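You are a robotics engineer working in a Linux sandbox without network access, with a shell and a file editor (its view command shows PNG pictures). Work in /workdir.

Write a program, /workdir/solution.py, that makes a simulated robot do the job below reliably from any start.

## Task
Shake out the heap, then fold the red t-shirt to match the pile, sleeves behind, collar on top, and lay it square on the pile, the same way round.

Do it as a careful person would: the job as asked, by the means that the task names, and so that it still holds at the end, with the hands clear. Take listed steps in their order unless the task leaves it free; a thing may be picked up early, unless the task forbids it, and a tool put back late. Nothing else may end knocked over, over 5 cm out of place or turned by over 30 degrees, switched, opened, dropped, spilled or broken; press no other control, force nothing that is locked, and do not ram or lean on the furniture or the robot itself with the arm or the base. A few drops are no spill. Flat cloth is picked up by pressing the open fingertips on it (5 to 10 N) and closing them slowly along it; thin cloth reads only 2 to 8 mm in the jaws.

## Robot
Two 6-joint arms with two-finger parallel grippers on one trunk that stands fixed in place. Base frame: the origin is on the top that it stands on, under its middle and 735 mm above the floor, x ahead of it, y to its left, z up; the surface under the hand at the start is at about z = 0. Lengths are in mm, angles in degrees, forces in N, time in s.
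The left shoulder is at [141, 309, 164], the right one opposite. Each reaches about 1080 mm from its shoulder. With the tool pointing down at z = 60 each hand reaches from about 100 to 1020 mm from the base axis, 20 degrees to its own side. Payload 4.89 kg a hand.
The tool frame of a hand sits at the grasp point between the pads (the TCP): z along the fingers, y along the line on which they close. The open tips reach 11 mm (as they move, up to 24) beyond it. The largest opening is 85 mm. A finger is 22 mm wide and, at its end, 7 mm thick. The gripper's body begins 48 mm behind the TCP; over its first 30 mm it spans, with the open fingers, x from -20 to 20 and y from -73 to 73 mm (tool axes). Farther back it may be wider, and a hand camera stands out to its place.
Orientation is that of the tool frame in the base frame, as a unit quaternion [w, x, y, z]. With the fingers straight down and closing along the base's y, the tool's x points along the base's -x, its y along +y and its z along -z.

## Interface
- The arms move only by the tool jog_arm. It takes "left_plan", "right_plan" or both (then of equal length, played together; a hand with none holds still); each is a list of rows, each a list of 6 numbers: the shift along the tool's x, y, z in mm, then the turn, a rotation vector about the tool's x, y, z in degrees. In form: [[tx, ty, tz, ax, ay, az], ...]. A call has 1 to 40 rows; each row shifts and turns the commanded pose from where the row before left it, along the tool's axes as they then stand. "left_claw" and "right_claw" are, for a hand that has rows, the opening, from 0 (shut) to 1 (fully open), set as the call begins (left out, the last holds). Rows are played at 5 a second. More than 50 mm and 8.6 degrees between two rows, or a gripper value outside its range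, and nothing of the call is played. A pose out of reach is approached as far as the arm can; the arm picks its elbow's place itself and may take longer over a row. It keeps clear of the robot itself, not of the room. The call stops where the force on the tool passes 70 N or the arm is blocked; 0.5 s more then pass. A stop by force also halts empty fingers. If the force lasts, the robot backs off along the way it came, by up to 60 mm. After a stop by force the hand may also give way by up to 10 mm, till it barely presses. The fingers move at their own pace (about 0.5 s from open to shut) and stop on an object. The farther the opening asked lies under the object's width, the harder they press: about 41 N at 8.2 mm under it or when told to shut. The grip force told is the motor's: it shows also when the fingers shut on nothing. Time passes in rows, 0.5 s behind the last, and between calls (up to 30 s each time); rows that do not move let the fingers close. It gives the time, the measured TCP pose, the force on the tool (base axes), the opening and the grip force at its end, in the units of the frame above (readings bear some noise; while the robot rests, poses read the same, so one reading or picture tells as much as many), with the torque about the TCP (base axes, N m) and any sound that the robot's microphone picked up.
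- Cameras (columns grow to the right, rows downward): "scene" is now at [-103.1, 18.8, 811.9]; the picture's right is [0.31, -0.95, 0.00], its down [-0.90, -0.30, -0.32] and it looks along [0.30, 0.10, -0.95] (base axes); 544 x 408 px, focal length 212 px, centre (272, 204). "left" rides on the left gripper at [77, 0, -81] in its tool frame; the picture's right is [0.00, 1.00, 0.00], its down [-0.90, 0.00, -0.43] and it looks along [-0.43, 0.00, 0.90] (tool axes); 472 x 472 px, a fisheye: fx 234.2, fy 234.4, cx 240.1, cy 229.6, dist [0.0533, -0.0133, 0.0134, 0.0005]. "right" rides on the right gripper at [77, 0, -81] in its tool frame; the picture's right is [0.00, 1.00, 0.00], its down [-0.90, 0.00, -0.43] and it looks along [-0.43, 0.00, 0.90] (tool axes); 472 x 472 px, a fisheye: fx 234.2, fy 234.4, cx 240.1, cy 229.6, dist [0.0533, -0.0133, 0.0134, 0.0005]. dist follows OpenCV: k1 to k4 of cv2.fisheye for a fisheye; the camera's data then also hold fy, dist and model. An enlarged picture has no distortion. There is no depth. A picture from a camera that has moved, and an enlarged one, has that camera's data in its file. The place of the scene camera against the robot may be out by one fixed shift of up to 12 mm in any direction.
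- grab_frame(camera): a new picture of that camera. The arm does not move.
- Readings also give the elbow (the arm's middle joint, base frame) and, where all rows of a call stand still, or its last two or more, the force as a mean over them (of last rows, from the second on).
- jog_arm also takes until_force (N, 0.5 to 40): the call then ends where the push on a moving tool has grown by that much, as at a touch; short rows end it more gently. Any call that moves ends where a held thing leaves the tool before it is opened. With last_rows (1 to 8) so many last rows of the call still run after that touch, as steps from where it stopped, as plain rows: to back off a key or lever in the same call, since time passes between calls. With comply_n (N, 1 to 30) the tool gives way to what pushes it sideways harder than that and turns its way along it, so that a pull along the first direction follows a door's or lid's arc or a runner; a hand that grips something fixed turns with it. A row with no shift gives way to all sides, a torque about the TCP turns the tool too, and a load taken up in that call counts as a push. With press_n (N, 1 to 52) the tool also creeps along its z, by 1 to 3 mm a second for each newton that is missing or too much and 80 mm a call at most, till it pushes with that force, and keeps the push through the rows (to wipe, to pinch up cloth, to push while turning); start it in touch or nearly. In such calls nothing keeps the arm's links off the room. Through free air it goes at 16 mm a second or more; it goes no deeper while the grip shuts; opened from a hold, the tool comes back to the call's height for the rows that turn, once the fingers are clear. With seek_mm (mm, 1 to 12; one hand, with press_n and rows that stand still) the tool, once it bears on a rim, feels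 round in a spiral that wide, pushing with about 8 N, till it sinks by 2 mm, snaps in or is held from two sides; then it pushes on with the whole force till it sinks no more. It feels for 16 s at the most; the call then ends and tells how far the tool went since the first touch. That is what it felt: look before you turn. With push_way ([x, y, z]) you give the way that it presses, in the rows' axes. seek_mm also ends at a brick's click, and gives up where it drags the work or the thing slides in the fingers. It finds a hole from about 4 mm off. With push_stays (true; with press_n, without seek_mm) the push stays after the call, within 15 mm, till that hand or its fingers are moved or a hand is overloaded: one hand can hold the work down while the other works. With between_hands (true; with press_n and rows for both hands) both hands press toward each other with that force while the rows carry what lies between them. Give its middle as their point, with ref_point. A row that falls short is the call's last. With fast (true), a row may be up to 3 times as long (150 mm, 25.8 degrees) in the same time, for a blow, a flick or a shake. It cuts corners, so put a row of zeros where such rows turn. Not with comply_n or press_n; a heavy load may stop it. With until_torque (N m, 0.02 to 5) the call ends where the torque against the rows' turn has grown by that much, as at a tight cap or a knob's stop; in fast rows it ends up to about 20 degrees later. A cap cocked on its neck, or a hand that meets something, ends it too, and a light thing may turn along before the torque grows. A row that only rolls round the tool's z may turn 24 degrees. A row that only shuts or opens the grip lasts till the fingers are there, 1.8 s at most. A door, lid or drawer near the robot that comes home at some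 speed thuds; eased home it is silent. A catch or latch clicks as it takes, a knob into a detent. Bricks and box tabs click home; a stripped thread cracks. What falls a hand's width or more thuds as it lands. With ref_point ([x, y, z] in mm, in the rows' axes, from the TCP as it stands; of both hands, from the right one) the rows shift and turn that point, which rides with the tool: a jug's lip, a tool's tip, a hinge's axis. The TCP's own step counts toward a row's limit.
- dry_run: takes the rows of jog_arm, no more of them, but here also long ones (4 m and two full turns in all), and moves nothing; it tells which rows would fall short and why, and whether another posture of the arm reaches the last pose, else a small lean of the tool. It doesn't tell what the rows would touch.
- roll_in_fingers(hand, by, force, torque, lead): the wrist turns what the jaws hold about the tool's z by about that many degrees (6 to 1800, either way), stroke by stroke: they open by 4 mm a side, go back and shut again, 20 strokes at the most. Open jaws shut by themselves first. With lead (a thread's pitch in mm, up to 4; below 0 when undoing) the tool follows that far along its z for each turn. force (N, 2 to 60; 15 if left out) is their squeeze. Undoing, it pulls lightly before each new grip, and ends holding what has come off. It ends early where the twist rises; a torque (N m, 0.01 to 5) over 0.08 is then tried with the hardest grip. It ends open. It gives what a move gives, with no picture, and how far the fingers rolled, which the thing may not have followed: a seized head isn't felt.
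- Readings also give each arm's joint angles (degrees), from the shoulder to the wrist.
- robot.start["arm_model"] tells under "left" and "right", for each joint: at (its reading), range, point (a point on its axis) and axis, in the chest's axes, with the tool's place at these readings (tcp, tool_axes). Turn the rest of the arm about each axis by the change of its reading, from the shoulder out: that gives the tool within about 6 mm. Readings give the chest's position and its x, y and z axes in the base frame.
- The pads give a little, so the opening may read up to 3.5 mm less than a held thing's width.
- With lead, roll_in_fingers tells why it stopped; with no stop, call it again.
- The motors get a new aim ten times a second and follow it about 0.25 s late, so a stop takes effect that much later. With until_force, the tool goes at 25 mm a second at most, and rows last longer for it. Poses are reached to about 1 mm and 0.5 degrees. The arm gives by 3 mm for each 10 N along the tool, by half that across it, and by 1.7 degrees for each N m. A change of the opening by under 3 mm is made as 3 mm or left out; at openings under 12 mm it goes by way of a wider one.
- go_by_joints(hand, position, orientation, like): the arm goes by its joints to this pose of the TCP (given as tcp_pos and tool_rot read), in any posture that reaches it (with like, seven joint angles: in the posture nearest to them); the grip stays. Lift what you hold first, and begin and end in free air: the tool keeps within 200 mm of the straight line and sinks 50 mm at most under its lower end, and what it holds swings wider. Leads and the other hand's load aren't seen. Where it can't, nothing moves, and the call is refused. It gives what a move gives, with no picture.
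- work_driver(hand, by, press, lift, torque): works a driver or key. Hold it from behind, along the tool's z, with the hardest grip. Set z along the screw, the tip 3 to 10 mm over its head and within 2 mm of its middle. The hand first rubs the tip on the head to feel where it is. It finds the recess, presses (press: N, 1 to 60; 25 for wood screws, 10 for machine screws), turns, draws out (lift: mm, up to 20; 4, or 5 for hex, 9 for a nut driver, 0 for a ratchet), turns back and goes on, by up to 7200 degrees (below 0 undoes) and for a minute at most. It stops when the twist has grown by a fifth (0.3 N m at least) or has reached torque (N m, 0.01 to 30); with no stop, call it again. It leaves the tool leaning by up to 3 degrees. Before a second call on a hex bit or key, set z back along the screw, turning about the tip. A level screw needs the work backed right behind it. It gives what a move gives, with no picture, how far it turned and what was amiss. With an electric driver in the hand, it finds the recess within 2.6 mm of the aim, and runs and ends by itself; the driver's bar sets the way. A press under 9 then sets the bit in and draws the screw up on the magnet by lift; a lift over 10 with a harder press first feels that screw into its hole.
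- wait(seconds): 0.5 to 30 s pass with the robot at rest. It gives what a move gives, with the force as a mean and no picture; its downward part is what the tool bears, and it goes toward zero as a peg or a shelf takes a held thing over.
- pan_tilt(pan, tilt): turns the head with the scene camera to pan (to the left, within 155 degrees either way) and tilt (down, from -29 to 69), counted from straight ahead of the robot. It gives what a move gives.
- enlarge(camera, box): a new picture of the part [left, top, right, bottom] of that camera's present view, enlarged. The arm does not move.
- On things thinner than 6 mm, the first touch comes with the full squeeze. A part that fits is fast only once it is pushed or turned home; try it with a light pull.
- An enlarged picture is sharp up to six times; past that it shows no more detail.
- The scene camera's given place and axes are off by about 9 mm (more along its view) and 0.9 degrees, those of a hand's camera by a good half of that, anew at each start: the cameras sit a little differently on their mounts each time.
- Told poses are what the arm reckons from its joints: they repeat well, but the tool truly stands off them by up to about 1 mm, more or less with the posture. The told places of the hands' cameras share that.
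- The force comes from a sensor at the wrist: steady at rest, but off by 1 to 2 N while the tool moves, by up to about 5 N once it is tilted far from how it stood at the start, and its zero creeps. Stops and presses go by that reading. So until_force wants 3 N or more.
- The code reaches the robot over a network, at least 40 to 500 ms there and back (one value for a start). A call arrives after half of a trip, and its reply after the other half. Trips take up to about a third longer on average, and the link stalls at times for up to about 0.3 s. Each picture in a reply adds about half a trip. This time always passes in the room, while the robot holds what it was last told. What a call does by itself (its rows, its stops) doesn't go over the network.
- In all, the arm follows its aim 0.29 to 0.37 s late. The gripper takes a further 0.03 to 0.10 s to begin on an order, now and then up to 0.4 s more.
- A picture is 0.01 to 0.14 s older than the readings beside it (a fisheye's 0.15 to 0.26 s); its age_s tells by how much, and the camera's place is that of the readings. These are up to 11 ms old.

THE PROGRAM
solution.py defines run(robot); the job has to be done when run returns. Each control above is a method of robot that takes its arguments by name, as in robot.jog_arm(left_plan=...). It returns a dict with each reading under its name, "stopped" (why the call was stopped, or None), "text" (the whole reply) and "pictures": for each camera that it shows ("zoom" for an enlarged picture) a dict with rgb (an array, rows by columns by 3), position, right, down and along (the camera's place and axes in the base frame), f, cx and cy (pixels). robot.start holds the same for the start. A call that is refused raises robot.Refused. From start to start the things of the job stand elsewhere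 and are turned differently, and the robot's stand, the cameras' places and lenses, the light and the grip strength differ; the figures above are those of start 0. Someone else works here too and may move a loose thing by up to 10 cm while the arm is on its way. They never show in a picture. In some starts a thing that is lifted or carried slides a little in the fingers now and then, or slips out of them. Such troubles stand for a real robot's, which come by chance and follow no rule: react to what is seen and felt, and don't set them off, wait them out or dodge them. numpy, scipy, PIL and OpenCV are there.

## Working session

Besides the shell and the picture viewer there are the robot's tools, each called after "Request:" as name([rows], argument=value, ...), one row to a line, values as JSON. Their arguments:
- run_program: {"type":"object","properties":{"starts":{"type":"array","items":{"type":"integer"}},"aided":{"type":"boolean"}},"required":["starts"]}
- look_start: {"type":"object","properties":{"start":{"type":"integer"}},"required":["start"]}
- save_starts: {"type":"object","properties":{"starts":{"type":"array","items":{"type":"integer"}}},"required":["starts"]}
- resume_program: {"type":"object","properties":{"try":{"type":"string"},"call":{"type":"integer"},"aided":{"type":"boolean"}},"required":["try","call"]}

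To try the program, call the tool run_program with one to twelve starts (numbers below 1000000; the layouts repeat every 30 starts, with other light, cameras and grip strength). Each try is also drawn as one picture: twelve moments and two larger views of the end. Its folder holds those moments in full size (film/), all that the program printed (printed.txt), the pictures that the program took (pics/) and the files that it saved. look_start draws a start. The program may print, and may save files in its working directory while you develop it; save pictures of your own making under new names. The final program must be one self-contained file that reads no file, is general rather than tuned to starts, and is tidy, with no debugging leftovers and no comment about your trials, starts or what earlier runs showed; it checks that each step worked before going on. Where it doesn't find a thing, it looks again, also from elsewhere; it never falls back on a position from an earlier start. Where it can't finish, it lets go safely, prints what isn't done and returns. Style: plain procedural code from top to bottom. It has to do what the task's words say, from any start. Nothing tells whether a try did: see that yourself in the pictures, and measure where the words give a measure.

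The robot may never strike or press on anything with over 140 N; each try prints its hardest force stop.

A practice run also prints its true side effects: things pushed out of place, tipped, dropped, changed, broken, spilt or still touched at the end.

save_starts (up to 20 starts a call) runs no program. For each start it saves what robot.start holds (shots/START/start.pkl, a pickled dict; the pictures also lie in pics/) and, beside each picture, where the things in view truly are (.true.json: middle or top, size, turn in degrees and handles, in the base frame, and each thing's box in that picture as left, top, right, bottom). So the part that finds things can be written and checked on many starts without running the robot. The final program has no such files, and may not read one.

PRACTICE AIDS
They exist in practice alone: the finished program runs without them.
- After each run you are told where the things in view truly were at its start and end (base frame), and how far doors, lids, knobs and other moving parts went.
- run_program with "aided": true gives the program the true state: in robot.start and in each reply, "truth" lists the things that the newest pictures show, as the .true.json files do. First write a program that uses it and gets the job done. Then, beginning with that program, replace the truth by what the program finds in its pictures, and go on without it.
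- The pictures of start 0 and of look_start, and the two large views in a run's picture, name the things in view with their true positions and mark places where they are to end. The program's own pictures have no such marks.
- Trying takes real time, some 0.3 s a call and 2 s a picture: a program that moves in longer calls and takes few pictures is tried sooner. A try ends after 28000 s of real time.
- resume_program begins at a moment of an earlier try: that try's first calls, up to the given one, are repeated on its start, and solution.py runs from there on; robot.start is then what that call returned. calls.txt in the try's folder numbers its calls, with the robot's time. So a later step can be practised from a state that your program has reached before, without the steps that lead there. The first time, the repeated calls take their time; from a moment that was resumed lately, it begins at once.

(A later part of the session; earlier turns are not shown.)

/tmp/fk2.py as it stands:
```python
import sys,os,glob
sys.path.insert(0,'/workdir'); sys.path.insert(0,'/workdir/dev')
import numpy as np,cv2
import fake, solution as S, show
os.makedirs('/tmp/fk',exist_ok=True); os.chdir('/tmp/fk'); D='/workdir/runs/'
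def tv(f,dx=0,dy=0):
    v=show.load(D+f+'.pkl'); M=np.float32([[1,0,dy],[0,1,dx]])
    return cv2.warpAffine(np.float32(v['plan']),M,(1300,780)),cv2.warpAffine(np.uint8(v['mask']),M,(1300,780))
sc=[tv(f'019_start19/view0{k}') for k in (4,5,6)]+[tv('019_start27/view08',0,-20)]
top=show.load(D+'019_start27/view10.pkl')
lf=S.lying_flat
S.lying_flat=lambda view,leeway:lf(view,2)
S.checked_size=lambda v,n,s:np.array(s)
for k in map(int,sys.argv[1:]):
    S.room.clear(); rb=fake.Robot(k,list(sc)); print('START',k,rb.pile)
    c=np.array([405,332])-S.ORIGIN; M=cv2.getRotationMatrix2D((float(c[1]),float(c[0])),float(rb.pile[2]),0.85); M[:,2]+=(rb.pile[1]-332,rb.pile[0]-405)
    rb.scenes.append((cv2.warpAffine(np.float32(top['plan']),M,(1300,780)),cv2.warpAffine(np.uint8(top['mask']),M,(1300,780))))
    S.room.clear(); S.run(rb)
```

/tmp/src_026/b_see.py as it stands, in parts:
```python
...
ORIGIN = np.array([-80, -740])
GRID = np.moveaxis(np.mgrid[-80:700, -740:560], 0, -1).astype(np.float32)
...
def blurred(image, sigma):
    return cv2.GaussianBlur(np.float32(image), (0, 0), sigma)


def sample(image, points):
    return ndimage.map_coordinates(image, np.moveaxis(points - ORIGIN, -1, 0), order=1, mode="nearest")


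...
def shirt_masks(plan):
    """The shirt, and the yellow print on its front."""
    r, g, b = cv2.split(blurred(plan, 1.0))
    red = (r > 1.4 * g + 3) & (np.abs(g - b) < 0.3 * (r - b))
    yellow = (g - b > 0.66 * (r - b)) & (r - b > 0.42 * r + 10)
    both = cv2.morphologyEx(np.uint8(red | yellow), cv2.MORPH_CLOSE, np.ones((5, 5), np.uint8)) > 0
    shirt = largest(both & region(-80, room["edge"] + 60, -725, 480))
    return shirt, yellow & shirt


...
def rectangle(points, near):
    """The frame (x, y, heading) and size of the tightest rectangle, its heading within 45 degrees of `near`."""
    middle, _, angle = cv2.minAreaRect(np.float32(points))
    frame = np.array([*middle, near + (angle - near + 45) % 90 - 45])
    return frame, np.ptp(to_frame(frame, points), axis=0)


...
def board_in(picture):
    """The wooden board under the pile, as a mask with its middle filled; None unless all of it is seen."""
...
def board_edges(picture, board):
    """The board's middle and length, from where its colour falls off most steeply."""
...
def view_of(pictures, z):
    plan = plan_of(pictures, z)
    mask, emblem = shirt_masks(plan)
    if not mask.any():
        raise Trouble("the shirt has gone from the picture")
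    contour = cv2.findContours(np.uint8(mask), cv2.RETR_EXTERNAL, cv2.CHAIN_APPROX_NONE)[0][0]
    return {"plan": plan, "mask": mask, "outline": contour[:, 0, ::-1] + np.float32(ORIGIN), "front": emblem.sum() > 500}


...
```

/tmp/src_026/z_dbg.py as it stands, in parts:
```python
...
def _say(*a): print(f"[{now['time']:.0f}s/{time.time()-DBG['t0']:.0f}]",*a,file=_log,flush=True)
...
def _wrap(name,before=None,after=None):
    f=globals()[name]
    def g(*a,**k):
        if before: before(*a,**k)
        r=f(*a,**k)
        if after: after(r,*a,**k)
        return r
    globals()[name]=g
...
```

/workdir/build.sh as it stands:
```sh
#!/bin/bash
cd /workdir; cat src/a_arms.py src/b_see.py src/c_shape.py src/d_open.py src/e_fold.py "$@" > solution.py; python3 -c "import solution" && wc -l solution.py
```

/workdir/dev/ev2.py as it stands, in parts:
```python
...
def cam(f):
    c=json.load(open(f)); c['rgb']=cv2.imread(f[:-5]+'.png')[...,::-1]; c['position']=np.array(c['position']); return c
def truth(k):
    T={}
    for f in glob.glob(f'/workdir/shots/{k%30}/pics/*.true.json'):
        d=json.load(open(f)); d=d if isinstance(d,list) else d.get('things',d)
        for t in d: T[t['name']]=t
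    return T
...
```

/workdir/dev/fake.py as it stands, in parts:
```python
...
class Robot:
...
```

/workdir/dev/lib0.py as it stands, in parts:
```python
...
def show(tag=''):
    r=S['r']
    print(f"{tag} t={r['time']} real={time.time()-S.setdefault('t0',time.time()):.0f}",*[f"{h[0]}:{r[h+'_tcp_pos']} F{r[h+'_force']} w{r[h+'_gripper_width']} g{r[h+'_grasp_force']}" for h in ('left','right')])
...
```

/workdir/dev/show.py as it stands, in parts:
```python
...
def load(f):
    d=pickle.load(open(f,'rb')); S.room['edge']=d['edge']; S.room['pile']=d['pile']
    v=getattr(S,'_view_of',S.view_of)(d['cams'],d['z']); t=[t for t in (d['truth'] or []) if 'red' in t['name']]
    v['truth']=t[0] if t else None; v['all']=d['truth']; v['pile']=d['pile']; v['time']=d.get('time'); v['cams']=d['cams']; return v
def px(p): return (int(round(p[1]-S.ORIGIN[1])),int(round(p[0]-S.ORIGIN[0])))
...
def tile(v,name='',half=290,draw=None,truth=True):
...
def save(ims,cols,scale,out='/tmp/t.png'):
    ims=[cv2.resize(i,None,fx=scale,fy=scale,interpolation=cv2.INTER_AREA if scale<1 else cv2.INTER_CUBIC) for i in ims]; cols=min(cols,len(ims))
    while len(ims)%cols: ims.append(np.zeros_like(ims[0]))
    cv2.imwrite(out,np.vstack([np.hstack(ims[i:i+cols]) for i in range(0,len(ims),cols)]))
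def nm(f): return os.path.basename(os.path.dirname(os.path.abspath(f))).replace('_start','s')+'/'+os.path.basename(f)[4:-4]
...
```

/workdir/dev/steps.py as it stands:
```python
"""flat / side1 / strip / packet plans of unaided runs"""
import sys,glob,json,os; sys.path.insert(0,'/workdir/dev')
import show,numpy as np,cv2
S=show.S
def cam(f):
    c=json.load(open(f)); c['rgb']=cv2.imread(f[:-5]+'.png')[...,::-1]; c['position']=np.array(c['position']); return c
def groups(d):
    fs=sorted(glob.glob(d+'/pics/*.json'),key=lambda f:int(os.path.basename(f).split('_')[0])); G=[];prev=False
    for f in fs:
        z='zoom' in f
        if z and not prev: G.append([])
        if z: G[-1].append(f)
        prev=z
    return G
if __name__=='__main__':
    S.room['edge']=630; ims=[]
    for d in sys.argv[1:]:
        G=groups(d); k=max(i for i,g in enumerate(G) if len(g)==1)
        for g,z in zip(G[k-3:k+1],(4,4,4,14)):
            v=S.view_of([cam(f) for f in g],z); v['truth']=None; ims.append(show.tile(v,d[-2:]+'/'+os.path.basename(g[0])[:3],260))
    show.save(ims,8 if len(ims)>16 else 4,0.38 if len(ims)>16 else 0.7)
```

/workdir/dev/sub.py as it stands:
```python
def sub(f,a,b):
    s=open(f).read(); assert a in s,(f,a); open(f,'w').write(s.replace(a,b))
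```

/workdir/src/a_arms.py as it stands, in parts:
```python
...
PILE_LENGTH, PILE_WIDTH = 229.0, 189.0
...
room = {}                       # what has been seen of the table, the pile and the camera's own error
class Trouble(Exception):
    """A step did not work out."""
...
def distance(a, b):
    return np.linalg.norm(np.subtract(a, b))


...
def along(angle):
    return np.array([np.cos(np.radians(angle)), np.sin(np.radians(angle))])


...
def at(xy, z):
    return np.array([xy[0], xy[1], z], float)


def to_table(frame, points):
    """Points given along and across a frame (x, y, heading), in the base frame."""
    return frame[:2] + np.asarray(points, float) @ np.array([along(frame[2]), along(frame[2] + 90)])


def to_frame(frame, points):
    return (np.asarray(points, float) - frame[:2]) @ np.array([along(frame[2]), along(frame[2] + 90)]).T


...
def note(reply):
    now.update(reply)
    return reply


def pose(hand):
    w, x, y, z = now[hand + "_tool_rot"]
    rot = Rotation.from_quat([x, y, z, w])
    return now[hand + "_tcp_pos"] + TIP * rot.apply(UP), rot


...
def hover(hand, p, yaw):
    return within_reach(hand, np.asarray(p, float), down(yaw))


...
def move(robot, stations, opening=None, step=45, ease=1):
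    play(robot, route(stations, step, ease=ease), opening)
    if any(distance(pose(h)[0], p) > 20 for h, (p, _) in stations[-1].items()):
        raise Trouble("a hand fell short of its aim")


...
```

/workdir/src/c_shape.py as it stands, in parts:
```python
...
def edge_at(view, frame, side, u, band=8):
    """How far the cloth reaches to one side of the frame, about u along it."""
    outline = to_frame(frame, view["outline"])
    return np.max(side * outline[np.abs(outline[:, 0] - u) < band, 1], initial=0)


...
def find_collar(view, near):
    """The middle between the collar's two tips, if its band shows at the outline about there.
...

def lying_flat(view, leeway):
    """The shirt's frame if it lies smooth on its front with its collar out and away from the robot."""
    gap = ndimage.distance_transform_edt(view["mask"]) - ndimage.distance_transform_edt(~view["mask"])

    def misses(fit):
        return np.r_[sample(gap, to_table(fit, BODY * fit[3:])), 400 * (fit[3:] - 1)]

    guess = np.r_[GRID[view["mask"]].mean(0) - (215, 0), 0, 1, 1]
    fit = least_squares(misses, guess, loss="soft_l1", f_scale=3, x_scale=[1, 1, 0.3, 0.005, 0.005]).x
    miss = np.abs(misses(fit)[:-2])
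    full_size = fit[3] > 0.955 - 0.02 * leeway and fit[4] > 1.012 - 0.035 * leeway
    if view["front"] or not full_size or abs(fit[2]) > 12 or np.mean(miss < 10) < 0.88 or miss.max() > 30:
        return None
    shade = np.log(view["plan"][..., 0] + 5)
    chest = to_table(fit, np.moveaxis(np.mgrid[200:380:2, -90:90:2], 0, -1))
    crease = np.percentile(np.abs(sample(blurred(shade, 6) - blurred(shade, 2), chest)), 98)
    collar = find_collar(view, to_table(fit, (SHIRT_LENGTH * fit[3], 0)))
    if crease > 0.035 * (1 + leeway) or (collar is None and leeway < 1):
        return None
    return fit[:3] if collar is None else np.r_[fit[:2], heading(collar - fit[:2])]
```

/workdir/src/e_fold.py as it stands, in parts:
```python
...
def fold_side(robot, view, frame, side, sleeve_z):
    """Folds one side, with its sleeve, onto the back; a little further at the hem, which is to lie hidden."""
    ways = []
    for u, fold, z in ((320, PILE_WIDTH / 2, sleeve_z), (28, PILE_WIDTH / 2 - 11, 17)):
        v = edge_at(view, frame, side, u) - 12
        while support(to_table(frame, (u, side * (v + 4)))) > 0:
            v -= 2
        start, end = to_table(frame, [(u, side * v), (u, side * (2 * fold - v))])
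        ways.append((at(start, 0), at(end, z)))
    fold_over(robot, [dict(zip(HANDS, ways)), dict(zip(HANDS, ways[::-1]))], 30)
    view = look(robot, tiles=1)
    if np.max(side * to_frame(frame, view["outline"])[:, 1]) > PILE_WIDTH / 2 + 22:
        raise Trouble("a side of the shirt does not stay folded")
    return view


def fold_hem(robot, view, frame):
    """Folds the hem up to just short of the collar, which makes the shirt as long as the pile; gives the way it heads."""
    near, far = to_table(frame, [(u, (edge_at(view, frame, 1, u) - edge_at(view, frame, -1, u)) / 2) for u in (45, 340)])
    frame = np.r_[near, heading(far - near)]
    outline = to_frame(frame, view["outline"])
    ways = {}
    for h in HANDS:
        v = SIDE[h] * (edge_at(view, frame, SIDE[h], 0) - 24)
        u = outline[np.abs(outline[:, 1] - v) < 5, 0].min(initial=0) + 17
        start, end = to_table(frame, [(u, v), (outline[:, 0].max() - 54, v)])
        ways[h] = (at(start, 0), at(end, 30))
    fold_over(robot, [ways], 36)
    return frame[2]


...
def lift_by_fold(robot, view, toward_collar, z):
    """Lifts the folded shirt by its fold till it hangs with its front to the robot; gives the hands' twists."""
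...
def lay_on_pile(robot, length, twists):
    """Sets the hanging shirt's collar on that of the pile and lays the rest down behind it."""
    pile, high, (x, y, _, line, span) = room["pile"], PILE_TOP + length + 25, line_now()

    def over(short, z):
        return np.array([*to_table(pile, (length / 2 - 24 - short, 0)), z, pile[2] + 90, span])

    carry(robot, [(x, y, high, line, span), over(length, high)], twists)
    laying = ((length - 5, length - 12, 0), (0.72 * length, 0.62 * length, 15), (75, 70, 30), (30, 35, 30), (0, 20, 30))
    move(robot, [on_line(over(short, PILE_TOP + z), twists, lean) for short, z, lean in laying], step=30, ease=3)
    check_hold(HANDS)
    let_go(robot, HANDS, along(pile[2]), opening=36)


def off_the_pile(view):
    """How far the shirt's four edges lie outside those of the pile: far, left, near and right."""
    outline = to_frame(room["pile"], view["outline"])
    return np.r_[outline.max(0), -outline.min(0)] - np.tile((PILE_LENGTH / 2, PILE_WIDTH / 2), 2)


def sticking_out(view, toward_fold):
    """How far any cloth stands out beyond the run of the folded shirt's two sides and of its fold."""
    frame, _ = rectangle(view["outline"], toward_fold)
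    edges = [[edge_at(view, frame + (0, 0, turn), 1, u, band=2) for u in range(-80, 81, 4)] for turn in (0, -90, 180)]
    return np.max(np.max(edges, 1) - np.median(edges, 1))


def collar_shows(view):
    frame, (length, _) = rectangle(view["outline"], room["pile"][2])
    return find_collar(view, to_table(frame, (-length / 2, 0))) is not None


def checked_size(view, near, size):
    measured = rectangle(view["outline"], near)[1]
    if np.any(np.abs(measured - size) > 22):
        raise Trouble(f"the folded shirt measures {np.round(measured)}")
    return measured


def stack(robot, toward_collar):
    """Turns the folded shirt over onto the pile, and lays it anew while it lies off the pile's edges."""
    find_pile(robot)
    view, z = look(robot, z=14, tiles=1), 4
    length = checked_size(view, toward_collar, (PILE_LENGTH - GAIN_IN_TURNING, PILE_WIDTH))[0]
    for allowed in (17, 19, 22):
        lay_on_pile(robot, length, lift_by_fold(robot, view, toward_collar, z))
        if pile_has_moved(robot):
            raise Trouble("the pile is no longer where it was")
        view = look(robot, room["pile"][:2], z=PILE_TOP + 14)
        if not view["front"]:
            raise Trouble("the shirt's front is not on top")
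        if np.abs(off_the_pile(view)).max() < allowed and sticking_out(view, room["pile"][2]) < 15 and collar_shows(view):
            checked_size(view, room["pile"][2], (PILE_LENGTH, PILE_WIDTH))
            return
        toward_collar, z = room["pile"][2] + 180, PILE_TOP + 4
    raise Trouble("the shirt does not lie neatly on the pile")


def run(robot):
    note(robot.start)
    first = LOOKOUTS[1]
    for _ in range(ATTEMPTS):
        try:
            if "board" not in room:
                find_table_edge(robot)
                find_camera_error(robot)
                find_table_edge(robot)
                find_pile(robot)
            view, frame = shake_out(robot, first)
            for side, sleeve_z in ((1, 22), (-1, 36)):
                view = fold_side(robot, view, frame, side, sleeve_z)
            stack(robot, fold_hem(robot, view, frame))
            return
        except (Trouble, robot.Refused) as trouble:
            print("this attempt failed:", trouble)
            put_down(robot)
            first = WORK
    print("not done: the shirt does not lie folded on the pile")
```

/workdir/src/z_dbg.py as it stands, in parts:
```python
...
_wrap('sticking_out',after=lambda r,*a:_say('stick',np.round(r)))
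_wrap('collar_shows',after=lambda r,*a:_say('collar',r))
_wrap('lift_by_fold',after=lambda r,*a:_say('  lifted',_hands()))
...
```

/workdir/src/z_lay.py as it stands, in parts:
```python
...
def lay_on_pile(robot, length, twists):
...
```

```bash
cd /workdir; cp -r src /tmp/src_027; python3 - <<'E'
import sys; sys.path.insert(0,'dev')
from sub import sub
A,B,C,O,E='src/a_arms.py','src/b_see.py','src/c_shape.py','src/d_open.py','src/e_fold.py'
sub(B,'''    """The shirt, and the yellow print on its front."""''','''    """The shirt, the yellow print on its front, and its plain cloth."""''')
sub(B,"    return shirt, yellow & shirt\n","    return shirt, yellow & shirt, red & shirt\n")
sub(B,"mask, emblem = shirt_masks(plan)","mask, emblem, plain = shirt_masks(plan)")
sub(B,'''    return {"plan": plan, "mask": mask, "outline": contour[:, 0, ::-1] + np.float32(ORIGIN), "front": emblem.sum() > 500}''',
'''    outline = contour[:, 0, ::-1] + np.float32(ORIGIN)
    return {"plan": plan, "mask": mask, "plain": plain, "outline": outline, "front": emblem.sum() > 500}''')
sub(C,'''def lying_flat(view, leeway):''','''def creasing(view, zone):
    """How sharply light and shade change on the plain cloth within a mask."""
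    plain = ndimage.binary_erosion(view["plain"], iterations=4)
    shade = np.log(view["plan"][..., 0] + 5) * plain
    fine, coarse = (blurred(shade, sigma) / (blurred(plain, sigma) + 1e-6) for sigma in (2, 6))
    return np.percentile(np.abs(coarse - fine)[zone & plain], 98) if np.any(zone & plain) else np.inf


def lying_flat(view, leeway):''')
sub(C,'''    shade = np.log(view["plan"][..., 0] + 5)
    chest = to_table(fit, np.moveaxis(np.mgrid[200:380:2, -90:90:2], 0, -1))
    crease = np.percentile(np.abs(sample(blurred(shade, 6) - blurred(shade, 2), chest)), 98)
''','''    upper_back = np.all(np.abs(to_frame(fit, GRID) - (290, 0)) < 90, axis=-1)
''')
sub(C,"if crease > 0.035","if creasing(view, upper_back) > 0.035")
sub(E,"((320, PILE_WIDTH / 2, sleeve_z), (28,","((320, PILE_WIDTH / 2 + 1.5, sleeve_z), (28,")
sub(E,'''def fold_hem(robot''','''def fold_sides(robot, view, frame):
    """Folds both sides, the second sleeve high over the first, and checks the width across the shoulders."""
    view = fold_side(robot, view, frame, 1, 22)
    view = fold_side(robot, view, frame, -1, 36)
    width = np.mean([edge_at(view, frame, 1, u) + edge_at(view, frame, -1, u) for u in (280, 320, 360)])
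    if abs(width - PILE_WIDTH) > 19:
        raise Trouble(f"the shoulders are folded {width:.0f} mm wide")
    return view


def fold_hem(robot''')
sub(E,'''            for side, sleeve_z in ((1, 22), (-1, 36)):
                view = fold_side(robot, view, frame, side, sleeve_z)
''','''            view = fold_sides(robot, view, frame)
''')
sub(E,'''over(length, high)], twists)
    laying = ((length - 5, length - 12, 0), (0.72 * length, 0.62 * length, 15), (75, 70, 30), (30, 35, 30), (0, 20, 30))''',
'''over(length + 10, high)], twists)
    laying = ((length + 5, length - 12, 0), (0.66 * length, 0.66 * length, 20), (60, 85, 40), (22, 50, 55), (0, 26, 55))''')
sub(E,'''lays the rest down behind it."""''','''lays the rest down behind it, keeping it taut."""''')
s=open(E).read(); i=s.index("def off_the_pile"); j=s.index("def checked_size")
open(E,'w').write(s[:i]+'''def off_the_pile(view):
    """How far the shirt's four edges lie outside those of the pile: far, left, near and right."""
    outline = to_frame(room["pile"], view["outline"])
    return np.r_[outline.max(0), -outline.min(0)] - np.tile((PILE_LENGTH / 2, PILE_WIDTH / 2), 2)


def sticking_out(view, frame):
    """How far any cloth stands out beyond the run of the folded shirt's two sides and of its fold."""
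    edges = [[edge_at(view, frame + (0, 0, turn), 1, u, band=2) for u in range(-80, 81, 4)] for turn in (0, -90, 180)]
    return np.max(np.max(edges, 1) - np.median(edges, 1))


def collar_off_middle(view):
    """How far the collar lies to one side of the folded shirt's middle; infinite if it does not show."""
    frame, (length, _) = rectangle(view["outline"], room["pile"][2])
    collar = find_collar(view, to_table(frame, (-length / 2, 0)))
    return np.inf if collar is None else abs(to_frame(frame, collar)[1])


def lies_neatly(view, leeway):
    """Whether the shirt lies square on the pile and smooth, with its collar showing and nothing sticking out."""
    frame, (length, _) = rectangle(view["outline"], room["pile"][2])
    top = ndimage.binary_erosion(view["mask"], iterations=10)
    top &= np.linalg.norm(to_frame(frame, GRID) + (length / 2, 0), axis=-1) > 88
    return (np.abs(off_the_pile(view)).max() < 17 + 5 * leeway and abs(frame[2] - room["pile"][2]) < 5.5 + 3 * leeway
            and sticking_out(view, frame) < 12 + 3 * leeway and creasing(view, top) < 0.075 * (1 + leeway)
            and np.isfinite(collar_off_middle(view)))


'''+s[j:])
sub(E,"for allowed in (17, 19, 22):","for leeway in (0, 0.5, 1):")
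sub(E,'''        if np.abs(off_the_pile(view)).max() < allowed and sticking_out(view, room["pile"][2]) < 15 and collar_shows(view):
            checked_size(view, room["pile"][2], (PILE_LENGTH, PILE_WIDTH))
''','''        if lies_neatly(view, leeway):
            checked_size(view, room["pile"][2], (PILE_LENGTH, PILE_WIDTH))
            if collar_off_middle(view) > 18:
                raise Trouble("the collar is not in the middle")
''')
sub(E,"lays it anew while it lies off the pile's edges","lays it anew while it does not lie neatly")
sub(E,'''        toward_collar, z = room''','''        print("laying the shirt on the pile once more")
        toward_collar, z = room''')
D='src/z_dbg.py'
sub(D,"_wrap('collar_shows',after=lambda r,*a:_say('collar',r))","_wrap('collar_off_middle',after=lambda r,*a:_say('collar',np.round(r)))\n_wrap('creasing',after=lambda r,*a:_say('crease',np.round(r,3)))")
E
./build.sh; sed -n '/^def stack/,$p' solution.py
cat > /tmp/chk.py <<'E'
import sys,glob,re,os,pickle,importlib.util; sys.path.insert(0,'/workdir/dev')
import show,steps,numpy as np
S=show.S
sp=importlib.util.spec_from_file_location('old','/tmp/solution_027.py'); O=importlib.util.module_from_spec(sp); sp.loader.exec_module(O)
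n=0
for f in sorted(glob.glob('runs/02[36]_start*/view*.pkl')):
    d=pickle.load(open(f,'rb'))
    t=[t for t in d['truth'] if 'red' in t['name']][0]
    if d['z']>50:
        v=show.load(f); print(show.nm(f),[S.lies_neatly(v,l) for l in (0,.5,1)],round(min(99,S.collar_off_middle(v))))
    elif t['lies_open']>0.8:
        v=show.load(f); a,b=O.lying_flat(v,0),S.lying_flat(v,0); n+=1
        if (a is None)!=(b is None): print('DIFF',f,a,b)
print(n)
E
python3 /tmp/chk.py | sed 's/np.True_/T/g; s/np.False_/F/g' | paste - - -
```

```text
1074 solution.py
def stack(robot, toward_collar):
    """Turns the folded shirt over onto the pile, and lays it anew while it does not lie neatly."""
    find_pile(robot)
    view, z = look(robot, z=14, tiles=1), 4
    length = checked_size(view, toward_collar, (PILE_LENGTH - GAIN_IN_TURNING, PILE_WIDTH))[0]
    for leeway in (0, 0.5, 1):
        lay_on_pile(robot, length, lift_by_fold(robot, view, toward_collar, z))
        if pile_has_moved(robot):
            raise Trouble("the pile is no longer where it was")
        view = look(robot, room["pile"][:2], z=PILE_TOP + 14)
        if not view["front"]:
            raise Trouble("the shirt's front is not on top")
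        if lies_neatly(view, leeway):
            checked_size(view, room["pile"][2], (PILE_LENGTH, PILE_WIDTH))
            if collar_off_middle(view) > 18:
                raise Trouble("the collar is not in the middle")
            return
        print("laying the shirt on the pile once more")
        toward_collar, z = room["pile"][2] + 180, PILE_TOP + 4
    raise Trouble("the shirt does not lie neatly on the pile")


def run(robot):
    note(robot.start)
    first = LOOKOUTS[1]
    for _ in range(ATTEMPTS):
        try:
            if "board" not in room:
                find_table_edge(robot)
                find_camera_error(robot)
                find_table_edge(robot)
                find_pile(robot)
            view, frame = shake_out(robot, first)
            view = fold_sides(robot, view, frame)
            stack(robot, fold_hem(robot, view, frame))
            return
        except (Trouble, robot.Refused) as trouble:
            print("this attempt failed:", trouble)
            put_down(robot)
            first = WORK
    print("not done: the shirt does not lie folded on the pile")
023s42/09 [T, T, T] 13	023s43/10 [F, T, T] 17	023s44/08 [F, F, F] 12
023s44/09 [F, F, T] 15	023s44/10 [F, T, T] 20	023s44/19 [F, F, T] 9
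023s44/20 [T, T, T] 8	023s45/09 [T, T, T] 11	023s46/10 [F, T, T] 8
023s47/17 [F, T, T] 20	023s48/11 [F, T, T] 17	023s49/08 [F, T, T] 4
023s49/09 [T, T, T] 0	023s50/12 [T, T, T] 19	023s50/23 [F, T, T] 19
023s51/11 [T, T, T] 5	023s52/10 [T, T, T] 13	023s53/09 [F, F, F] 26
026s54/08 [T, T, T] 6	026s55/09 [F, F, F] 17	026s55/10 [F, F, F] 20
026s55/11 [T, T, T] 8	026s55/21 [T, T, T] 7	026s56/20 [T, T, T] 3
026s57/09 [T, T, T] 3	026s58/17 [T, T, T] 3	026s59/09 [T, T, T] 1
026s60/10 [T, T, T] 16	026s61/08 [T, T, T] 3	026s61/17 [T, T, T] 5
026s62/10 [T, T, T] 18	026s63/10 [T, T, T] 9	026s64/16 [T, T, T] 9
026s65/10 [T, T, T] 2	77	
```

```bash
cd /workdir; cat > /tmp/fk5.py <<'E'
import sys,os
sys.path.insert(0,'/workdir'); sys.path.insert(0,'/workdir/dev'); os.chdir('/tmp/fk')
import numpy as np, fake, solution as S
def packet(c,a):
    fr=np.r_[c,a]; m=np.all(np.abs(S.to_frame(fr,S.GRID))<(109,92),-1); e=m&~S.ndimage.binary_erosion(m)
    return {'outline':S.GRID[e]}
lg=S.let_go; out=[]
def let_go(*a,**k):
    out.append(' '.join('%3.0f'%np.degrees(np.arcsin(-S.pose(h)[1].apply(S.UP)[:2]@S.along(S.room['pile'][2]))) for h in S.HANDS)); lg(*a,**k)
S.let_go=let_go
for k in range(30):
    rb=fake.Robot(k,[]); S.room.clear(); S.note(rb.start); out.clear()
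    S.room.update({'edge':622,'pile':rb.pile,'board':np.all(np.abs(S.to_frame(rb.board,S.GRID))<(140,125),-1)})
    try:
        S.move(rb,[{"left": S.hover("left",(540,260,350),-10),"right":S.hover("right",(477,-190,375),0)}],40)
        a=(-8,0,8)[k%3]; S.lay_on_pile(rb,218,S.lift_by_fold(rb,packet((490,-130),a),a,4))
        S.move(rb,[{"left": S.hover("left",(500,580,330),-10),"right":S.hover("right",S.at(rb.pile[:2]+(77,0),375),0)}],40)
        S.lay_on_pile(rb,218,S.lift_by_fold(rb,packet(rb.pile[:2],rb.pile[2]),rb.pile[2]+180,56))
        S.move(rb,[{"left": S.hover("left",(500,580,330),-10),"right":S.hover("right",S.at(rb.pile[:2]+(77,0),375),0)}],40)
        print(k,rb.pile,out)
    except S.Trouble as t: print(k,rb.pile,'TROUBLE',t,out)
E
timeout 550 python3 /tmp/fk5.py
```

```text
0 [419. 274.  -9.] [' 55  53', ' 55  53']
1 [348. 295.   7.] [' 55  43', ' 55  43']
2 [408. 309.   5.] [' 55  37', ' 55  37']
3 [396. 247.   5.] [' 55  45', ' 55  45']
4 [384. 213.  -9.] [' 55  55', ' 55  55']
5 [423. 260.   6.] [' 55  38', ' 55  38']
6 [353. 308.  10.] [' 55  39', ' 55  39']
7 [419. 290.  21.] [' 55  23', ' 55  23']
8 [439. 182.   9.] [' 55  40', ' 55  40']
9 [460. 284.   0.] [' 55  37', ' 55  37']
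10 [373. 273.   5.] [' 55  46', ' 55  46']
11 [402. 284.   6.] [' 55  39', ' 55  39']
12 [367. 298.  16.] [' 55  33', ' 55  33']
13 [394. 254.   2.] [' 55  46', ' 55  46']
14 [407. 306.  -3.] [' 55  45', ' 55  45']
15 [401. 282.  10.] [' 55  35', ' 55  35']
16 [396. 249.  17.] [' 55  32', ' 55  32']
17 [366. 290. -15.] [' 55  55', ' 55  55']
18 [445. 220.  -6.] [' 55  50', ' 55  50']
   !! left scene 0 [360. 477. 300.] [ 306.  416. -114.  -38.]
19 [419. 190.  22.] [' 55  33', ' 55  33']
20 [374. 281. -12.] [' 55  55', ' 55  55']
21 [408. 267.  30.] [' 55  19', ' 55  19']
22 [360. 288. -11.] [' 55  55', ' 55  55']
23 [401. 221. -11.] [' 55  55', ' 55  55']
24 [405. 206.  -6.] [' 55  55', ' 55  55']
25 [441. 277.   5.] [' 55  36', ' 55  36']
26 [389. 238.   4.] [' 55  46', ' 55  46']
27 [398. 321.   1.] [' 55  42', ' 55  42']
28 [377. 200.   6.] [' 55  52', ' 55  52']
29 [388. 274.   3.] [' 55  43', ' 55  43']
```

```bash
cd /workdir; python3 - <<'E'
import sys; sys.path.insert(0,'dev')
from sub import sub
sub('src/e_fold.py','''        print("laying the shirt on the pile once more")\n''','')
E
./build.sh; cp solution.py /tmp/solution_031.py; timeout 400 python3 /tmp/fk2.py 3 2>&1 | tail -6; rm -f log.txt
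```

```text
1073 solution.py
START 3 [396. 247.   5.]
this attempt failed: the shirt does not lie neatly on the pile
this attempt failed: the shirt would not come to lie flat
this attempt failed: the shirt would not come to lie flat
this attempt failed: the shirt would not come to lie flat
not done: the shirt does not lie folded on the pile
```

Request:
run_program(starts=[78,79,80,81,82,83,84,85,86,87,88,89])

```text
start 78: the program ran to its end; ended at 294 s after 150 calls; force stops 0; side effects: none; picture: runs/031_start78/film.png
truly, at the start (base frame, mm): red t-shirt middle [123.0, 129.0, 32.0], its own corners (two of the hem, then the upper outer ends) [[44.0, 125.0, 1.0], [116.0, 134.0, 1.0], [172.0, 31.0, 1.0], [68.0, 206.0, 1.0]], the middle of its top edge [207.0, 107.0, 5.0], 21% lying open; folded cream t-shirt middle [445.0, 220.0, 41.0], turned 84.0 degrees; folded blue t-shirt middle [448.0, 234.0, 20.0], turned 81.0 degrees; linen board middle [447.0, 225.0, 5.0], turned 82.0 degrees
truly, at the end (base frame, mm): red t-shirt middle [459.0, 219.0, 65.0], its own corners (two of the hem, then the upper outer ends) [[368.0, 194.0, 56.0], [381.0, 260.0, 57.0], [389.0, 217.0, 70.0], [423.0, 268.0, 63.0]], the middle of its top edge [337.0, 224.0, 53.0], 28% lying open; folded cream t-shirt middle [445.0, 220.0, 41.0], turned 84.0 degrees; folded blue t-shirt middle [448.0, 234.0, 20.0], turned 81.0 degrees; linen board middle [447.0, 225.0, 5.0], turned 82.0 degrees

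start 79: the program ran to its end; ended at 1699 s after 941 calls; force stops 1, the hardest at 70 N; side effects: none; picture: runs/031_start79/film.png
truly, at the start (base frame, mm): red t-shirt middle [117.0, 111.0, 32.0], its own corners (two of the hem, then the upper outer ends) [[196.0, 115.0, 1.0], [124.0, 106.0, 1.0], [68.0, 209.0, 1.0], [172.0, 34.0, 1.0]], the middle of its top edge [33.0, 133.0, 5.0], 21% lying open; folded cream t-shirt middle [419.0, 190.0, 41.0], turned 112.0 degrees; folded blue t-shirt middle [417.0, 198.0, 20.0], turned 110.0 degrees; linen board middle [419.0, 195.0, 5.0], turned 111.0 degrees
truly, at the end (base frame, mm): red t-shirt middle [404.0, -354.0, 11.0], its own corners (two of the hem, then the upper outer ends) [[408.0, -628.0, 2.0], [386.0, -408.0, 2.0], [321.0, -146.0, 8.0], [407.0, -328.0, 1.0]], the middle of its top edge [495.0, -202.0, 3.0], 55% lying open; folded cream t-shirt middle [423.0, 194.0, 41.0], turned 111.0 degrees
trying again: stopped in row 26 (right hand): the force on the tool passed its limit at 70 N (the readings are from after the stop); the commanded pose is now the measured one
trying again: the fingers get no hold on the cloth
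this attempt failed: the shirt would not come to lie flat
this attempt failed: the shoulders are folded 166 mm wide
trying again: a hand fell short of its aim
trying again: a hand fell short of its aim
this attempt failed: the shirt does not lie neatly on the pile
trying again: the cloth is out of reach there
trying again: the cloth is out of reach there
this attempt failed: the shirt would not come to lie flat
not done: the shirt does not lie folded on the pile

start 80: the program ran to its end; ended at 269 s after 132 calls; force stops 0; side effects: none; picture: runs/031_start80/film.png
truly, at the start (base frame, mm): red t-shirt middle [123.0, 129.0, 32.0], its own corners (two of the hem, then the upper outer ends) [[44.0, 125.0, 1.0], [116.0, 134.0, 1.0], [172.0, 31.0, 1.0], [68.0, 206.0, 1.0]], the middle of its top edge [207.0, 107.0, 5.0], 21% lying open; folded cream t-shirt middle [374.0, 281.0, 41.0], turned 78.0 degrees; folded blue t-shirt middle [378.0, 292.0, 20.0], turned 76.0 degrees; linen board middle [376.0, 286.0, 5.0], turned 77.0 degrees
truly, at the end (base frame, mm): red t-shirt middle [385.0, 280.0, 66.0], its own corners (two of the hem, then the upper outer ends) [[309.0, 251.0, 65.0], [316.0, 335.0, 62.0], [364.0, 283.0, 71.0], [335.0, 290.0, 59.0]], the middle of its top edge [265.0, 305.0, 53.0], 29% lying open; folded cream t-shirt middle [374.0, 281.0, 41.0], turned 78.0 degrees; folded blue t-shirt middle [378.0, 292.0, 20.0], turned 76.0 degrees; linen board middle [376.0, 286.0, 5.0], turned 77.0 degrees

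start 81: the program ran to its end; ended at 1005 s after 532 calls; force stops 0; side effects: none; picture: runs/031_start81/film.png
truly, at the start (base frame, mm): red t-shirt middle [123.0, 129.0, 32.0], its own corners (two of the hem, then the upper outer ends) [[44.0, 125.0, 1.0], [116.0, 134.0, 1.0], [172.0, 31.0, 1.0], [68.0, 206.0, 1.0]], the middle of its top edge [207.0, 107.0, 5.0], 21% lying open; folded cream t-shirt middle [408.0, 267.0, 41.0], turned 120.0 degrees; folded blue t-shirt middle [406.0, 278.0, 20.0], turned 117.0 degrees; linen board middle [406.0, 272.0, 5.0], turned 118.0 degrees
truly, at the end (base frame, mm): red t-shirt middle [433.0, 284.0, 66.0], its own corners (two of the hem, then the upper outer ends) [[391.0, 225.0, 62.0], [323.0, 293.0, 57.0], [390.0, 227.0, 67.0], [403.0, 280.0, 56.0]], the middle of its top edge [334.0, 224.0, 53.0], 29% lying open; folded cream t-shirt middle [415.0, 273.0, 41.0], turned 120.0 degrees; folded blue t-shirt middle [413.0, 283.0, 20.0], turned 117.0 degrees; linen board middle [407.0, 272.0, 5.0], turned 118.0 degrees
this attempt failed: the shirt does not lie neatly on the pile
this attempt failed: the folded shirt measures [222. 221.]

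start 82: the program ran to its end; ended at 330 s after 148 calls; force stops 0; side effects: none; picture: runs/031_start82/film.png
truly, at the start (base frame, mm): red t-shirt middle [123.0, 129.0, 32.0], its own corners (two of the hem, then the upper outer ends) [[44.0, 125.0, 1.0], [116.0, 134.0, 1.0], [172.0, 31.0, 1.0], [68.0, 206.0, 1.0]], the middle of its top edge [207.0, 107.0, 5.0], 21% lying open; folded cream t-shirt middle [360.0, 288.0, 41.0], turned 79.0 degrees; folded blue t-shirt middle [363.0, 300.0, 20.0], turned 77.0 degrees; linen board middle [362.0, 292.0, 5.0], turned 78.0 degrees
truly, at the end (base frame, mm): red t-shirt middle [374.0, 289.0, 66.0], its own corners (two of the hem, then the upper outer ends) [[284.0, 261.0, 55.0], [310.0, 342.0, 61.0], [315.0, 257.0, 68.0], [339.0, 308.0, 68.0]], the middle of its top edge [255.0, 333.0, 53.0], 30% lying open; folded cream t-shirt middle [360.0, 288.0, 41.0], turned 79.0 degrees; folded blue t-shirt middle [363.0, 300.0, 20.0], turned 77.0 degrees; linen board middle [362.0, 292.0, 5.0], turned 78.0 degrees

start 83: the program ran to its end; ended at 301 s after 152 calls; force stops 0; side effects: none; picture: runs/031_start83/film.png
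truly, at the start (base frame, mm): red t-shirt middle [117.0, 111.0, 32.0], its own corners (two of the hem, then the upper outer ends) [[196.0, 115.0, 1.0], [124.0, 106.0, 1.0], [68.0, 209.0, 1.0], [172.0, 34.0, 1.0]], the middle of its top edge [33.0, 133.0, 5.0], 21% lying open; folded cream t-shirt middle [401.0, 221.0, 41.0], turned 79.0 degrees; folded blue t-shirt middle [404.0, 233.0, 20.0], turned 76.0 degrees; linen board middle [403.0, 226.0, 5.0], turned 78.0 degrees
truly, at the end (base frame, mm): red t-shirt middle [400.0, 219.0, 65.0], its own corners (two of the hem, then the upper outer ends) [[298.0, 206.0, 64.0], [303.0, 270.0, 61.0], [350.0, 185.0, 71.0], [346.0, 202.0, 67.0]], the middle of its top edge [295.0, 240.0, 65.0], 26% lying open; folded cream t-shirt middle [401.0, 221.0, 41.0], turned 79.0 degrees; folded blue t-shirt middle [405.0, 233.0, 20.0], turned 76.0 degrees; linen board middle [403.0, 226.0, 5.0], turned 78.0 degrees

start 84: the program ran to its end; ended at 902 s after 460 calls; force stops 0; side effects: none; picture: runs/031_start84/film.png
truly, at the start (base frame, mm): red t-shirt middle [117.0, 111.0, 32.0], its own corners (two of the hem, then the upper outer ends) [[196.0, 115.0, 1.0], [124.0, 106.0, 1.0], [68.0, 209.0, 1.0], [172.0, 34.0, 1.0]], the middle of its top edge [33.0, 133.0, 5.0], 21% lying open; folded cream t-shirt middle [405.0, 206.0, 41.0], turned 84.0 degrees; folded blue t-shirt middle [407.0, 220.0, 20.0], turned 81.0 degrees; linen board middle [407.0, 211.0, 5.0], turned 83.0 degrees
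truly, at the end (base frame, mm): red t-shirt middle [412.0, 205.0, 66.0], its own corners (two of the hem, then the upper outer ends) [[314.0, 171.0, 61.0], [333.0, 256.0, 56.0], [344.0, 199.0, 60.0], [372.0, 255.0, 63.0]], the middle of its top edge [288.0, 206.0, 52.0], 28% lying open; folded cream t-shirt middle [405.0, 206.0, 41.0], turned 84.0 degrees; folded blue t-shirt middle [407.0, 220.0, 20.0], turned 81.0 degrees; linen board middle [407.0, 211.0, 5.0], turned 83.0 degrees
trying again: the fingers get no hold on the cloth
trying again: the fingers get no hold on the cloth
this attempt failed: the shirt would not come to lie flat
this attempt failed: the shoulders are folded 167 mm wide

start 85: the program ran to its end; ended at 485 s after 261 calls; force stops 0; side effects: none; picture: runs/031_start85/film.png
truly, at the start (base frame, mm): red t-shirt middle [117.0, 111.0, 32.0], its own corners (two of the hem, then the upper outer ends) [[196.0, 115.0, 1.0], [124.0, 106.0, 1.0], [68.0, 209.0, 1.0], [172.0, 34.0, 1.0]], the middle of its top edge [33.0, 133.0, 5.0], 21% lying open; folded cream t-shirt middle [441.0, 277.0, 41.0], turned 95.0 degrees; folded blue t-shirt middle [439.0, 283.0, 20.0], turned 92.0 degrees; linen board middle [442.0, 282.0, 5.0], turned 93.0 degrees
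truly, at the end (base frame, mm): red t-shirt middle [445.0, 279.0, 66.0], its own corners (two of the hem, then the upper outer ends) [[375.0, 242.0, 69.0], [371.0, 319.0, 65.0], [386.0, 317.0, 62.0], [387.0, 256.0, 65.0]], the middle of its top edge [332.0, 278.0, 53.0], 28% lying open; folded cream t-shirt middle [441.0, 278.0, 41.0], turned 95.0 degrees; folded blue t-shirt middle [439.0, 283.0, 20.0], turned 92.0 degrees; linen board middle [442.0, 283.0, 5.0], turned 93.0 degrees
this attempt failed: the collar is not in the middle

start 86: the program ran to its end; ended at 1332 s after 638 calls; force stops 0; side effects: none; picture: runs/031_start86/film.png
truly, at the start (base frame, mm): red t-shirt middle [117.0, 111.0, 32.0], its own corners (two of the hem, then the upper outer ends) [[196.0, 115.0, 1.0], [124.0, 106.0, 1.0], [68.0, 209.0, 1.0], [172.0, 34.0, 1.0]], the middle of its top edge [33.0, 133.0, 5.0], 21% lying open; folded cream t-shirt middle [389.0, 238.0, 41.0], turned 94.0 degrees; folded blue t-shirt middle [387.0, 244.0, 20.0], turned 91.0 degrees; linen board middle [390.0, 243.0, 5.0], turned 93.0 degrees
truly, at the end (base frame, mm): red t-shirt middle [400.0, 239.0, 66.0], its own corners (two of the hem, then the upper outer ends) [[331.0, 190.0, 58.0], [329.0, 256.0, 57.0], [330.0, 231.0, 65.0], [350.0, 256.0, 70.0]], the middle of its top edge [287.0, 228.0, 51.0], 28% lying open
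this attempt failed: the folded shirt measures [224. 212.]
this attempt failed: the folded shirt measures [213. 215.]
this attempt failed: the shirt does not lie neatly on the pile
this attempt failed: the collar is not in the middle
not done: the shirt does not lie folded on the pile

start 87: the program ran to its end; ended at 305 s after 150 calls; force stops 0; side effects: none; picture: runs/031_start87/film.png
truly, at the start (base frame, mm): red t-shirt middle [117.0, 111.0, 32.0], its own corners (two of the hem, then the upper outer ends) [[196.0, 115.0, 1.0], [124.0, 106.0, 1.0], [68.0, 209.0, 1.0], [172.0, 34.0, 1.0]], the middle of its top edge [33.0, 133.0, 5.0], 21% lying open; folded cream t-shirt middle [398.0, 321.0, 41.0], turned 91.0 degrees; folded blue t-shirt middle [399.0, 330.0, 20.0], turned 88.0 degrees; linen board middle [399.0, 326.0, 5.0], turned 89.0 degrees
truly, at the end (base frame, mm): red t-shirt middle [402.0, 317.0, 63.0], its own corners (two of the hem, then the upper outer ends) [[320.0, 267.0, 60.0], [312.0, 339.0, 63.0], [353.0, 271.0, 70.0], [343.0, 335.0, 63.0]], the middle of its top edge [283.0, 330.0, 52.0], 29% lying open; folded cream t-shirt middle [398.0, 321.0, 41.0], turned 91.0 degrees; folded blue t-shirt middle [399.0, 330.0, 20.0], turned 88.0 degrees; linen board middle [399.0, 326.0, 5.0], turned 89.0 degrees

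start 88: the program ran to its end; ended at 283 s after 152 calls; force stops 0; side effects: none; picture: runs/031_start88/film.png
truly, at the start (base frame, mm): red t-shirt middle [123.0, 129.0, 32.0], its own corners (two of the hem, then the upper outer ends) [[44.0, 125.0, 1.0], [116.0, 134.0, 1.0], [172.0, 31.0, 1.0], [68.0, 206.0, 1.0]], the middle of its top edge [207.0, 107.0, 5.0], 21% lying open; folded cream t-shirt middle [377.0, 200.0, 41.0], turned 96.0 degrees; folded blue t-shirt middle [375.0, 204.0, 20.0], turned 94.0 degrees; linen board middle [378.0, 205.0, 5.0], turned 95.0 degrees
truly, at the end (base frame, mm): red t-shirt middle [390.0, 208.0, 67.0], its own corners (two of the hem, then the upper outer ends) [[318.0, 168.0, 58.0], [300.0, 258.0, 57.0], [327.0, 201.0, 77.0], [346.0, 222.0, 69.0]], the middle of its top edge [271.0, 199.0, 53.0], 29% lying open; folded cream t-shirt middle [377.0, 200.0, 41.0], turned 96.0 degrees; folded blue t-shirt middle [375.0, 204.0, 20.0], turned 94.0 degrees; linen board middle [378.0, 205.0, 5.0], turned 95.0 degrees

start 89: the program ran to its end; ended at 797 s after 420 calls; force stops 0; side effects: none; picture: runs/031_start89/film.png
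truly, at the start (base frame, mm): red t-shirt middle [123.0, 129.0, 32.0], its own corners (two of the hem, then the upper outer ends) [[44.0, 125.0, 1.0], [116.0, 134.0, 1.0], [172.0, 31.0, 1.0], [68.0, 206.0, 1.0]], the middle of its top edge [207.0, 107.0, 5.0], 21% lying open; folded cream t-shirt middle [388.0, 274.0, 41.0], turned 93.0 degrees; folded blue t-shirt middle [387.0, 281.0, 20.0], turned 90.0 degrees; linen board middle [389.0, 279.0, 5.0], turned 92.0 degrees
truly, at the end (base frame, mm): red t-shirt middle [397.0, 279.0, 66.0], its own corners (two of the hem, then the upper outer ends) [[328.0, 239.0, 62.0], [310.0, 345.0, 60.0], [327.0, 254.0, 74.0], [339.0, 284.0, 58.0]], the middle of its top edge [279.0, 273.0, 53.0], 29% lying open; folded cream t-shirt middle [388.0, 274.0, 41.0], turned 93.0 degrees; folded blue t-shirt middle [388.0, 281.0, 20.0], turned 90.0 degrees; linen board middle [389.0, 279.0, 5.0], turned 92.0 degrees
this attempt failed: the folded shirt measures [237. 212.]
this attempt failed: a side of the shirt does not stay folded
```

```bash
cd /workdir; cat > dev/tops.py <<'E'
"""all on-pile views of unaided runs with the program's measures (camera fitted to true board)"""
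import sys,glob,os,pickle
args=sys.argv[1:]; sys.argv=['x']
exec(open('/workdir/dev/ev2.py').read().split('ims=[]')[0])
import steps
ims=[];keep=[]
for d in args:
    k=int(d.split('start')[-1]); T=truth(k); g=lambda n:next(np.r_[t['centre'][:2],t['yaw']-90] for m,t in T.items() if n in m)
    pile,board=g('cream'),g('board'); fs=sorted(glob.glob(d+'/pics/*.json'),key=lambda f:int(os.path.basename(f).split('_')[0]))
    S.room.clear(); S.room['edge']=625; S.room['pile']=pile
    for f in [f for f in fs if 'right' in f][4:]:
        c=cam(f)
        if S.distance(c['position'][:2],pile[:2])>90 or c['along'][0]<0: continue
        b=S.board_in(c)
        if b is None: continue
        err=np.zeros(3)
        for _ in range(3):
            cc=dict(c,position=c['position']-err); m,l=S.board_edges(cc,S.board_in(cc)); err+=np.r_[m-board[:2],(l/280-1)*(cc['position'][2]-10)]
        break
    G=steps.groups(d); prev=None
    for g_ in G:
        c=cam(g_[0])
        if len(g_)==1: prev='pk'; pk=S.rectangle(S.view_of([dict(c,position=c['position']-err)],14)['outline'],0)[1]; continue
        if prev=='pk' and S.distance(c['position'][:2],pile[:2])<90:
            v=S.view_of([dict(cam(f),position=cam(f)['position']-err) for f in g_],66); v['truth']=None; fr,size=S.rectangle(v['outline'],pile[2])
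            top = S.ndimage.binary_erosion(v["mask"], iterations=10) & (np.linalg.norm(S.to_frame(fr, S.GRID) + (size[0] / 2, 0), axis=-1) > 88)
            n=f'{k}/'+os.path.basename(g_[0]).split('_')[0]
            print(n,'packet',np.round(pk).astype(int),'off',np.round(S.off_the_pile(v)).astype(int),'size',np.round(size).astype(int),'turn %.0f stick %.0f crease %.3f collar %.0f fill %.2f'%(fr[2]-pile[2],S.sticking_out(v,fr),S.creasing(v,top),S.collar_off_middle(v),v['mask'].sum()/size.prod()))
            def draw(im): cv2.polylines(im,[np.int32([show.px(p) for p in S.to_table(pile,[(114.5,94.5),(-114.5,94.5),(-114.5,-94.5),(114.5,-94.5)])])],True,(255,255,0),1)
            ims.append(show.tile(v,n,150,draw))
        else: prev=None
show.save(ims,*((7,0.75) if len(ims)>16 else (4,1.2)))
E
python3 dev/tops.py runs/031_start*
```

```text
78/180 packet [222 182] off [7 1 7 3] size [240 193] turn 3 stick 6 crease 0.031 collar 4 fill 0.90
79/701 packet [215 183] off [ 9 10 -7 16] size [228 215] turn 2 stick 13 crease 0.069 collar 13 fill 0.83
79/717 packet [215 183] off [-4 18  9  9] size [228 217] turn 5 stick 14 crease 0.058 collar 0 fill 0.85
79/734 packet [215 183] off [-1 26 -3 13] size [224 228] turn 2 stick 13 crease 0.049 collar 1 fill 0.85
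79/743 packet [215 183] off [-1 28 -2 16] size [224 232] turn 2 stick 14 crease 0.049 collar 2 fill 0.84
80/160 packet [219 191] off [2 5 6 5] size [237 199] turn -0 stick 7 crease 0.069 collar 17 fill 0.90
81/176 packet [205 193] off [ 4 23 -4  4] size [225 216] turn 2 stick 11 crease 0.042 collar 14 fill 0.86
81/195 packet [205 193] off [-10  29   5   3] size [224 222] turn 0 stick 12 crease 0.028 collar 18 fill 0.86
81/213 packet [205 193] off [-10  36   2   5] size [221 231] turn 0 stick 12 crease 0.029 collar 3 fill 0.85
81/223 packet [205 193] off [-10  37   1   6] size [221 232] turn 0 stick 12 crease 0.029 collar 3 fill 0.85
81/327 packet [218 190] off [13 12 -1 19] size [230 223] turn 6 stick 21 crease 0.039 collar 11 fill 0.83
81/344 packet [218 190] off [-1 33 -2  3] size [225 225] turn 1 stick 12 crease 0.028 collar 5 fill 0.85
81/361 packet [218 190] off [-2 25 -2  7] size [222 221] turn 3 stick 10 crease 0.027 collar 1 fill 0.86
81/370 packet [218 190] off [-2 27 -2  6] size [222 222] turn 2 stick 10 crease 0.026 collar 0 fill 0.86
81/583 packet [221 180] off [ 22  13 -14   1] size [235 203] turn 1 stick 12 crease 0.044 collar 2 fill 0.85
82/178 packet [224 191] off [ 8 16  8  0] size [242 205] turn -2 stick 9 crease 0.026 collar 13 fill 0.86
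83/163 packet [217 179] off [ 1 -2 -1 -6] size [229 181] turn -0 stick 3 crease 0.078 collar 7 fill 0.93
83/181 packet [217 179] off [-8  3  7 -5] size [229 187] turn 1 stick 5 crease 0.069 collar 12 fill 0.90
84/509 packet [219 182] off [ 1  2 10  5] size [236 194] turn 5 stick 12 crease 0.046 collar 9 fill 0.88
85/168 packet [220 188] off [5 9 4 4] size [238 202] turn -1 stick 11 crease 0.049 collar 24 fill 0.88
85/178 packet [220 188] off [4 9 3 5] size [237 202] turn -1 stick 11 crease 0.050 collar 25 fill 0.88
85/300 packet [220 182] off [-1  5  7  4] size [233 197] turn -5 stick 9 crease 0.040 collar 18 fill 0.89
86/165 packet [221 187] off [ 6 12  4  4] size [239 203] turn -3 stick 9 crease 0.080 collar 22 fill 0.87
86/183 packet [221 187] off [-1 12 -2 11] size [224 212] turn 3 stick 9 crease 0.083 collar 11 fill 0.89
86/192 packet [221 187] off [ 0 11 -2 11] size [224 211] turn 4 stick 10 crease 0.076 collar 13 fill 0.89
86/484 packet [219 197] off [12 15 -9  6] size [231 209] turn 1 stick 9 crease 0.088 collar 6 fill 0.90
86/501 packet [219 197] off [ 4 34 -9 10] size [224 233] turn 1 stick 15 crease 0.094 collar 11 fill 0.87
86/518 packet [219 197] off [  6  28 -11  19] size [221 236] turn 2 stick 9 crease 0.081 collar inf fill 0.88
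86/527 packet [219 197] off [  7  31 -11  20] size [221 241] turn 2 stick 10 crease 0.082 collar inf fill 0.88
86/678 packet [221 191] off [11 11 -8 10] size [233 208] turn -2 stick 14 crease 0.055 collar 14 fill 0.87
86/694 packet [221 191] off [ 6 10 -4  1] size [228 201] turn 2 stick 8 crease 0.065 collar 18 fill 0.90
87/160 packet [223 192] off [1 8 9 3] size [236 199] turn -2 stick 7 crease 0.034 collar inf fill 0.89
87/179 packet [223 192] off [-3  6 10 12] size [236 207] turn 0 stick 8 crease 0.027 collar 14 fill 0.88
88/181 packet [218 189] off [ 6 12  2 -4] size [237 196] turn -2 stick 5 crease 0.050 collar 2 fill 0.90
89/188 packet [219 203] off [ 3  9  7 14] size [238 213] turn 1 stick 6 crease 0.048 collar 10 fill 0.88
89/198 packet [219 203] off [ 3  9  7 14] size [238 213] turn 1 stick 6 crease 0.043 collar 9 fill 0.88
89/467 packet [223 187] off [ 3 14  2 -2] size [234 200] turn -2 stick 5 crease 0.038 collar 7 fill 0.90
```

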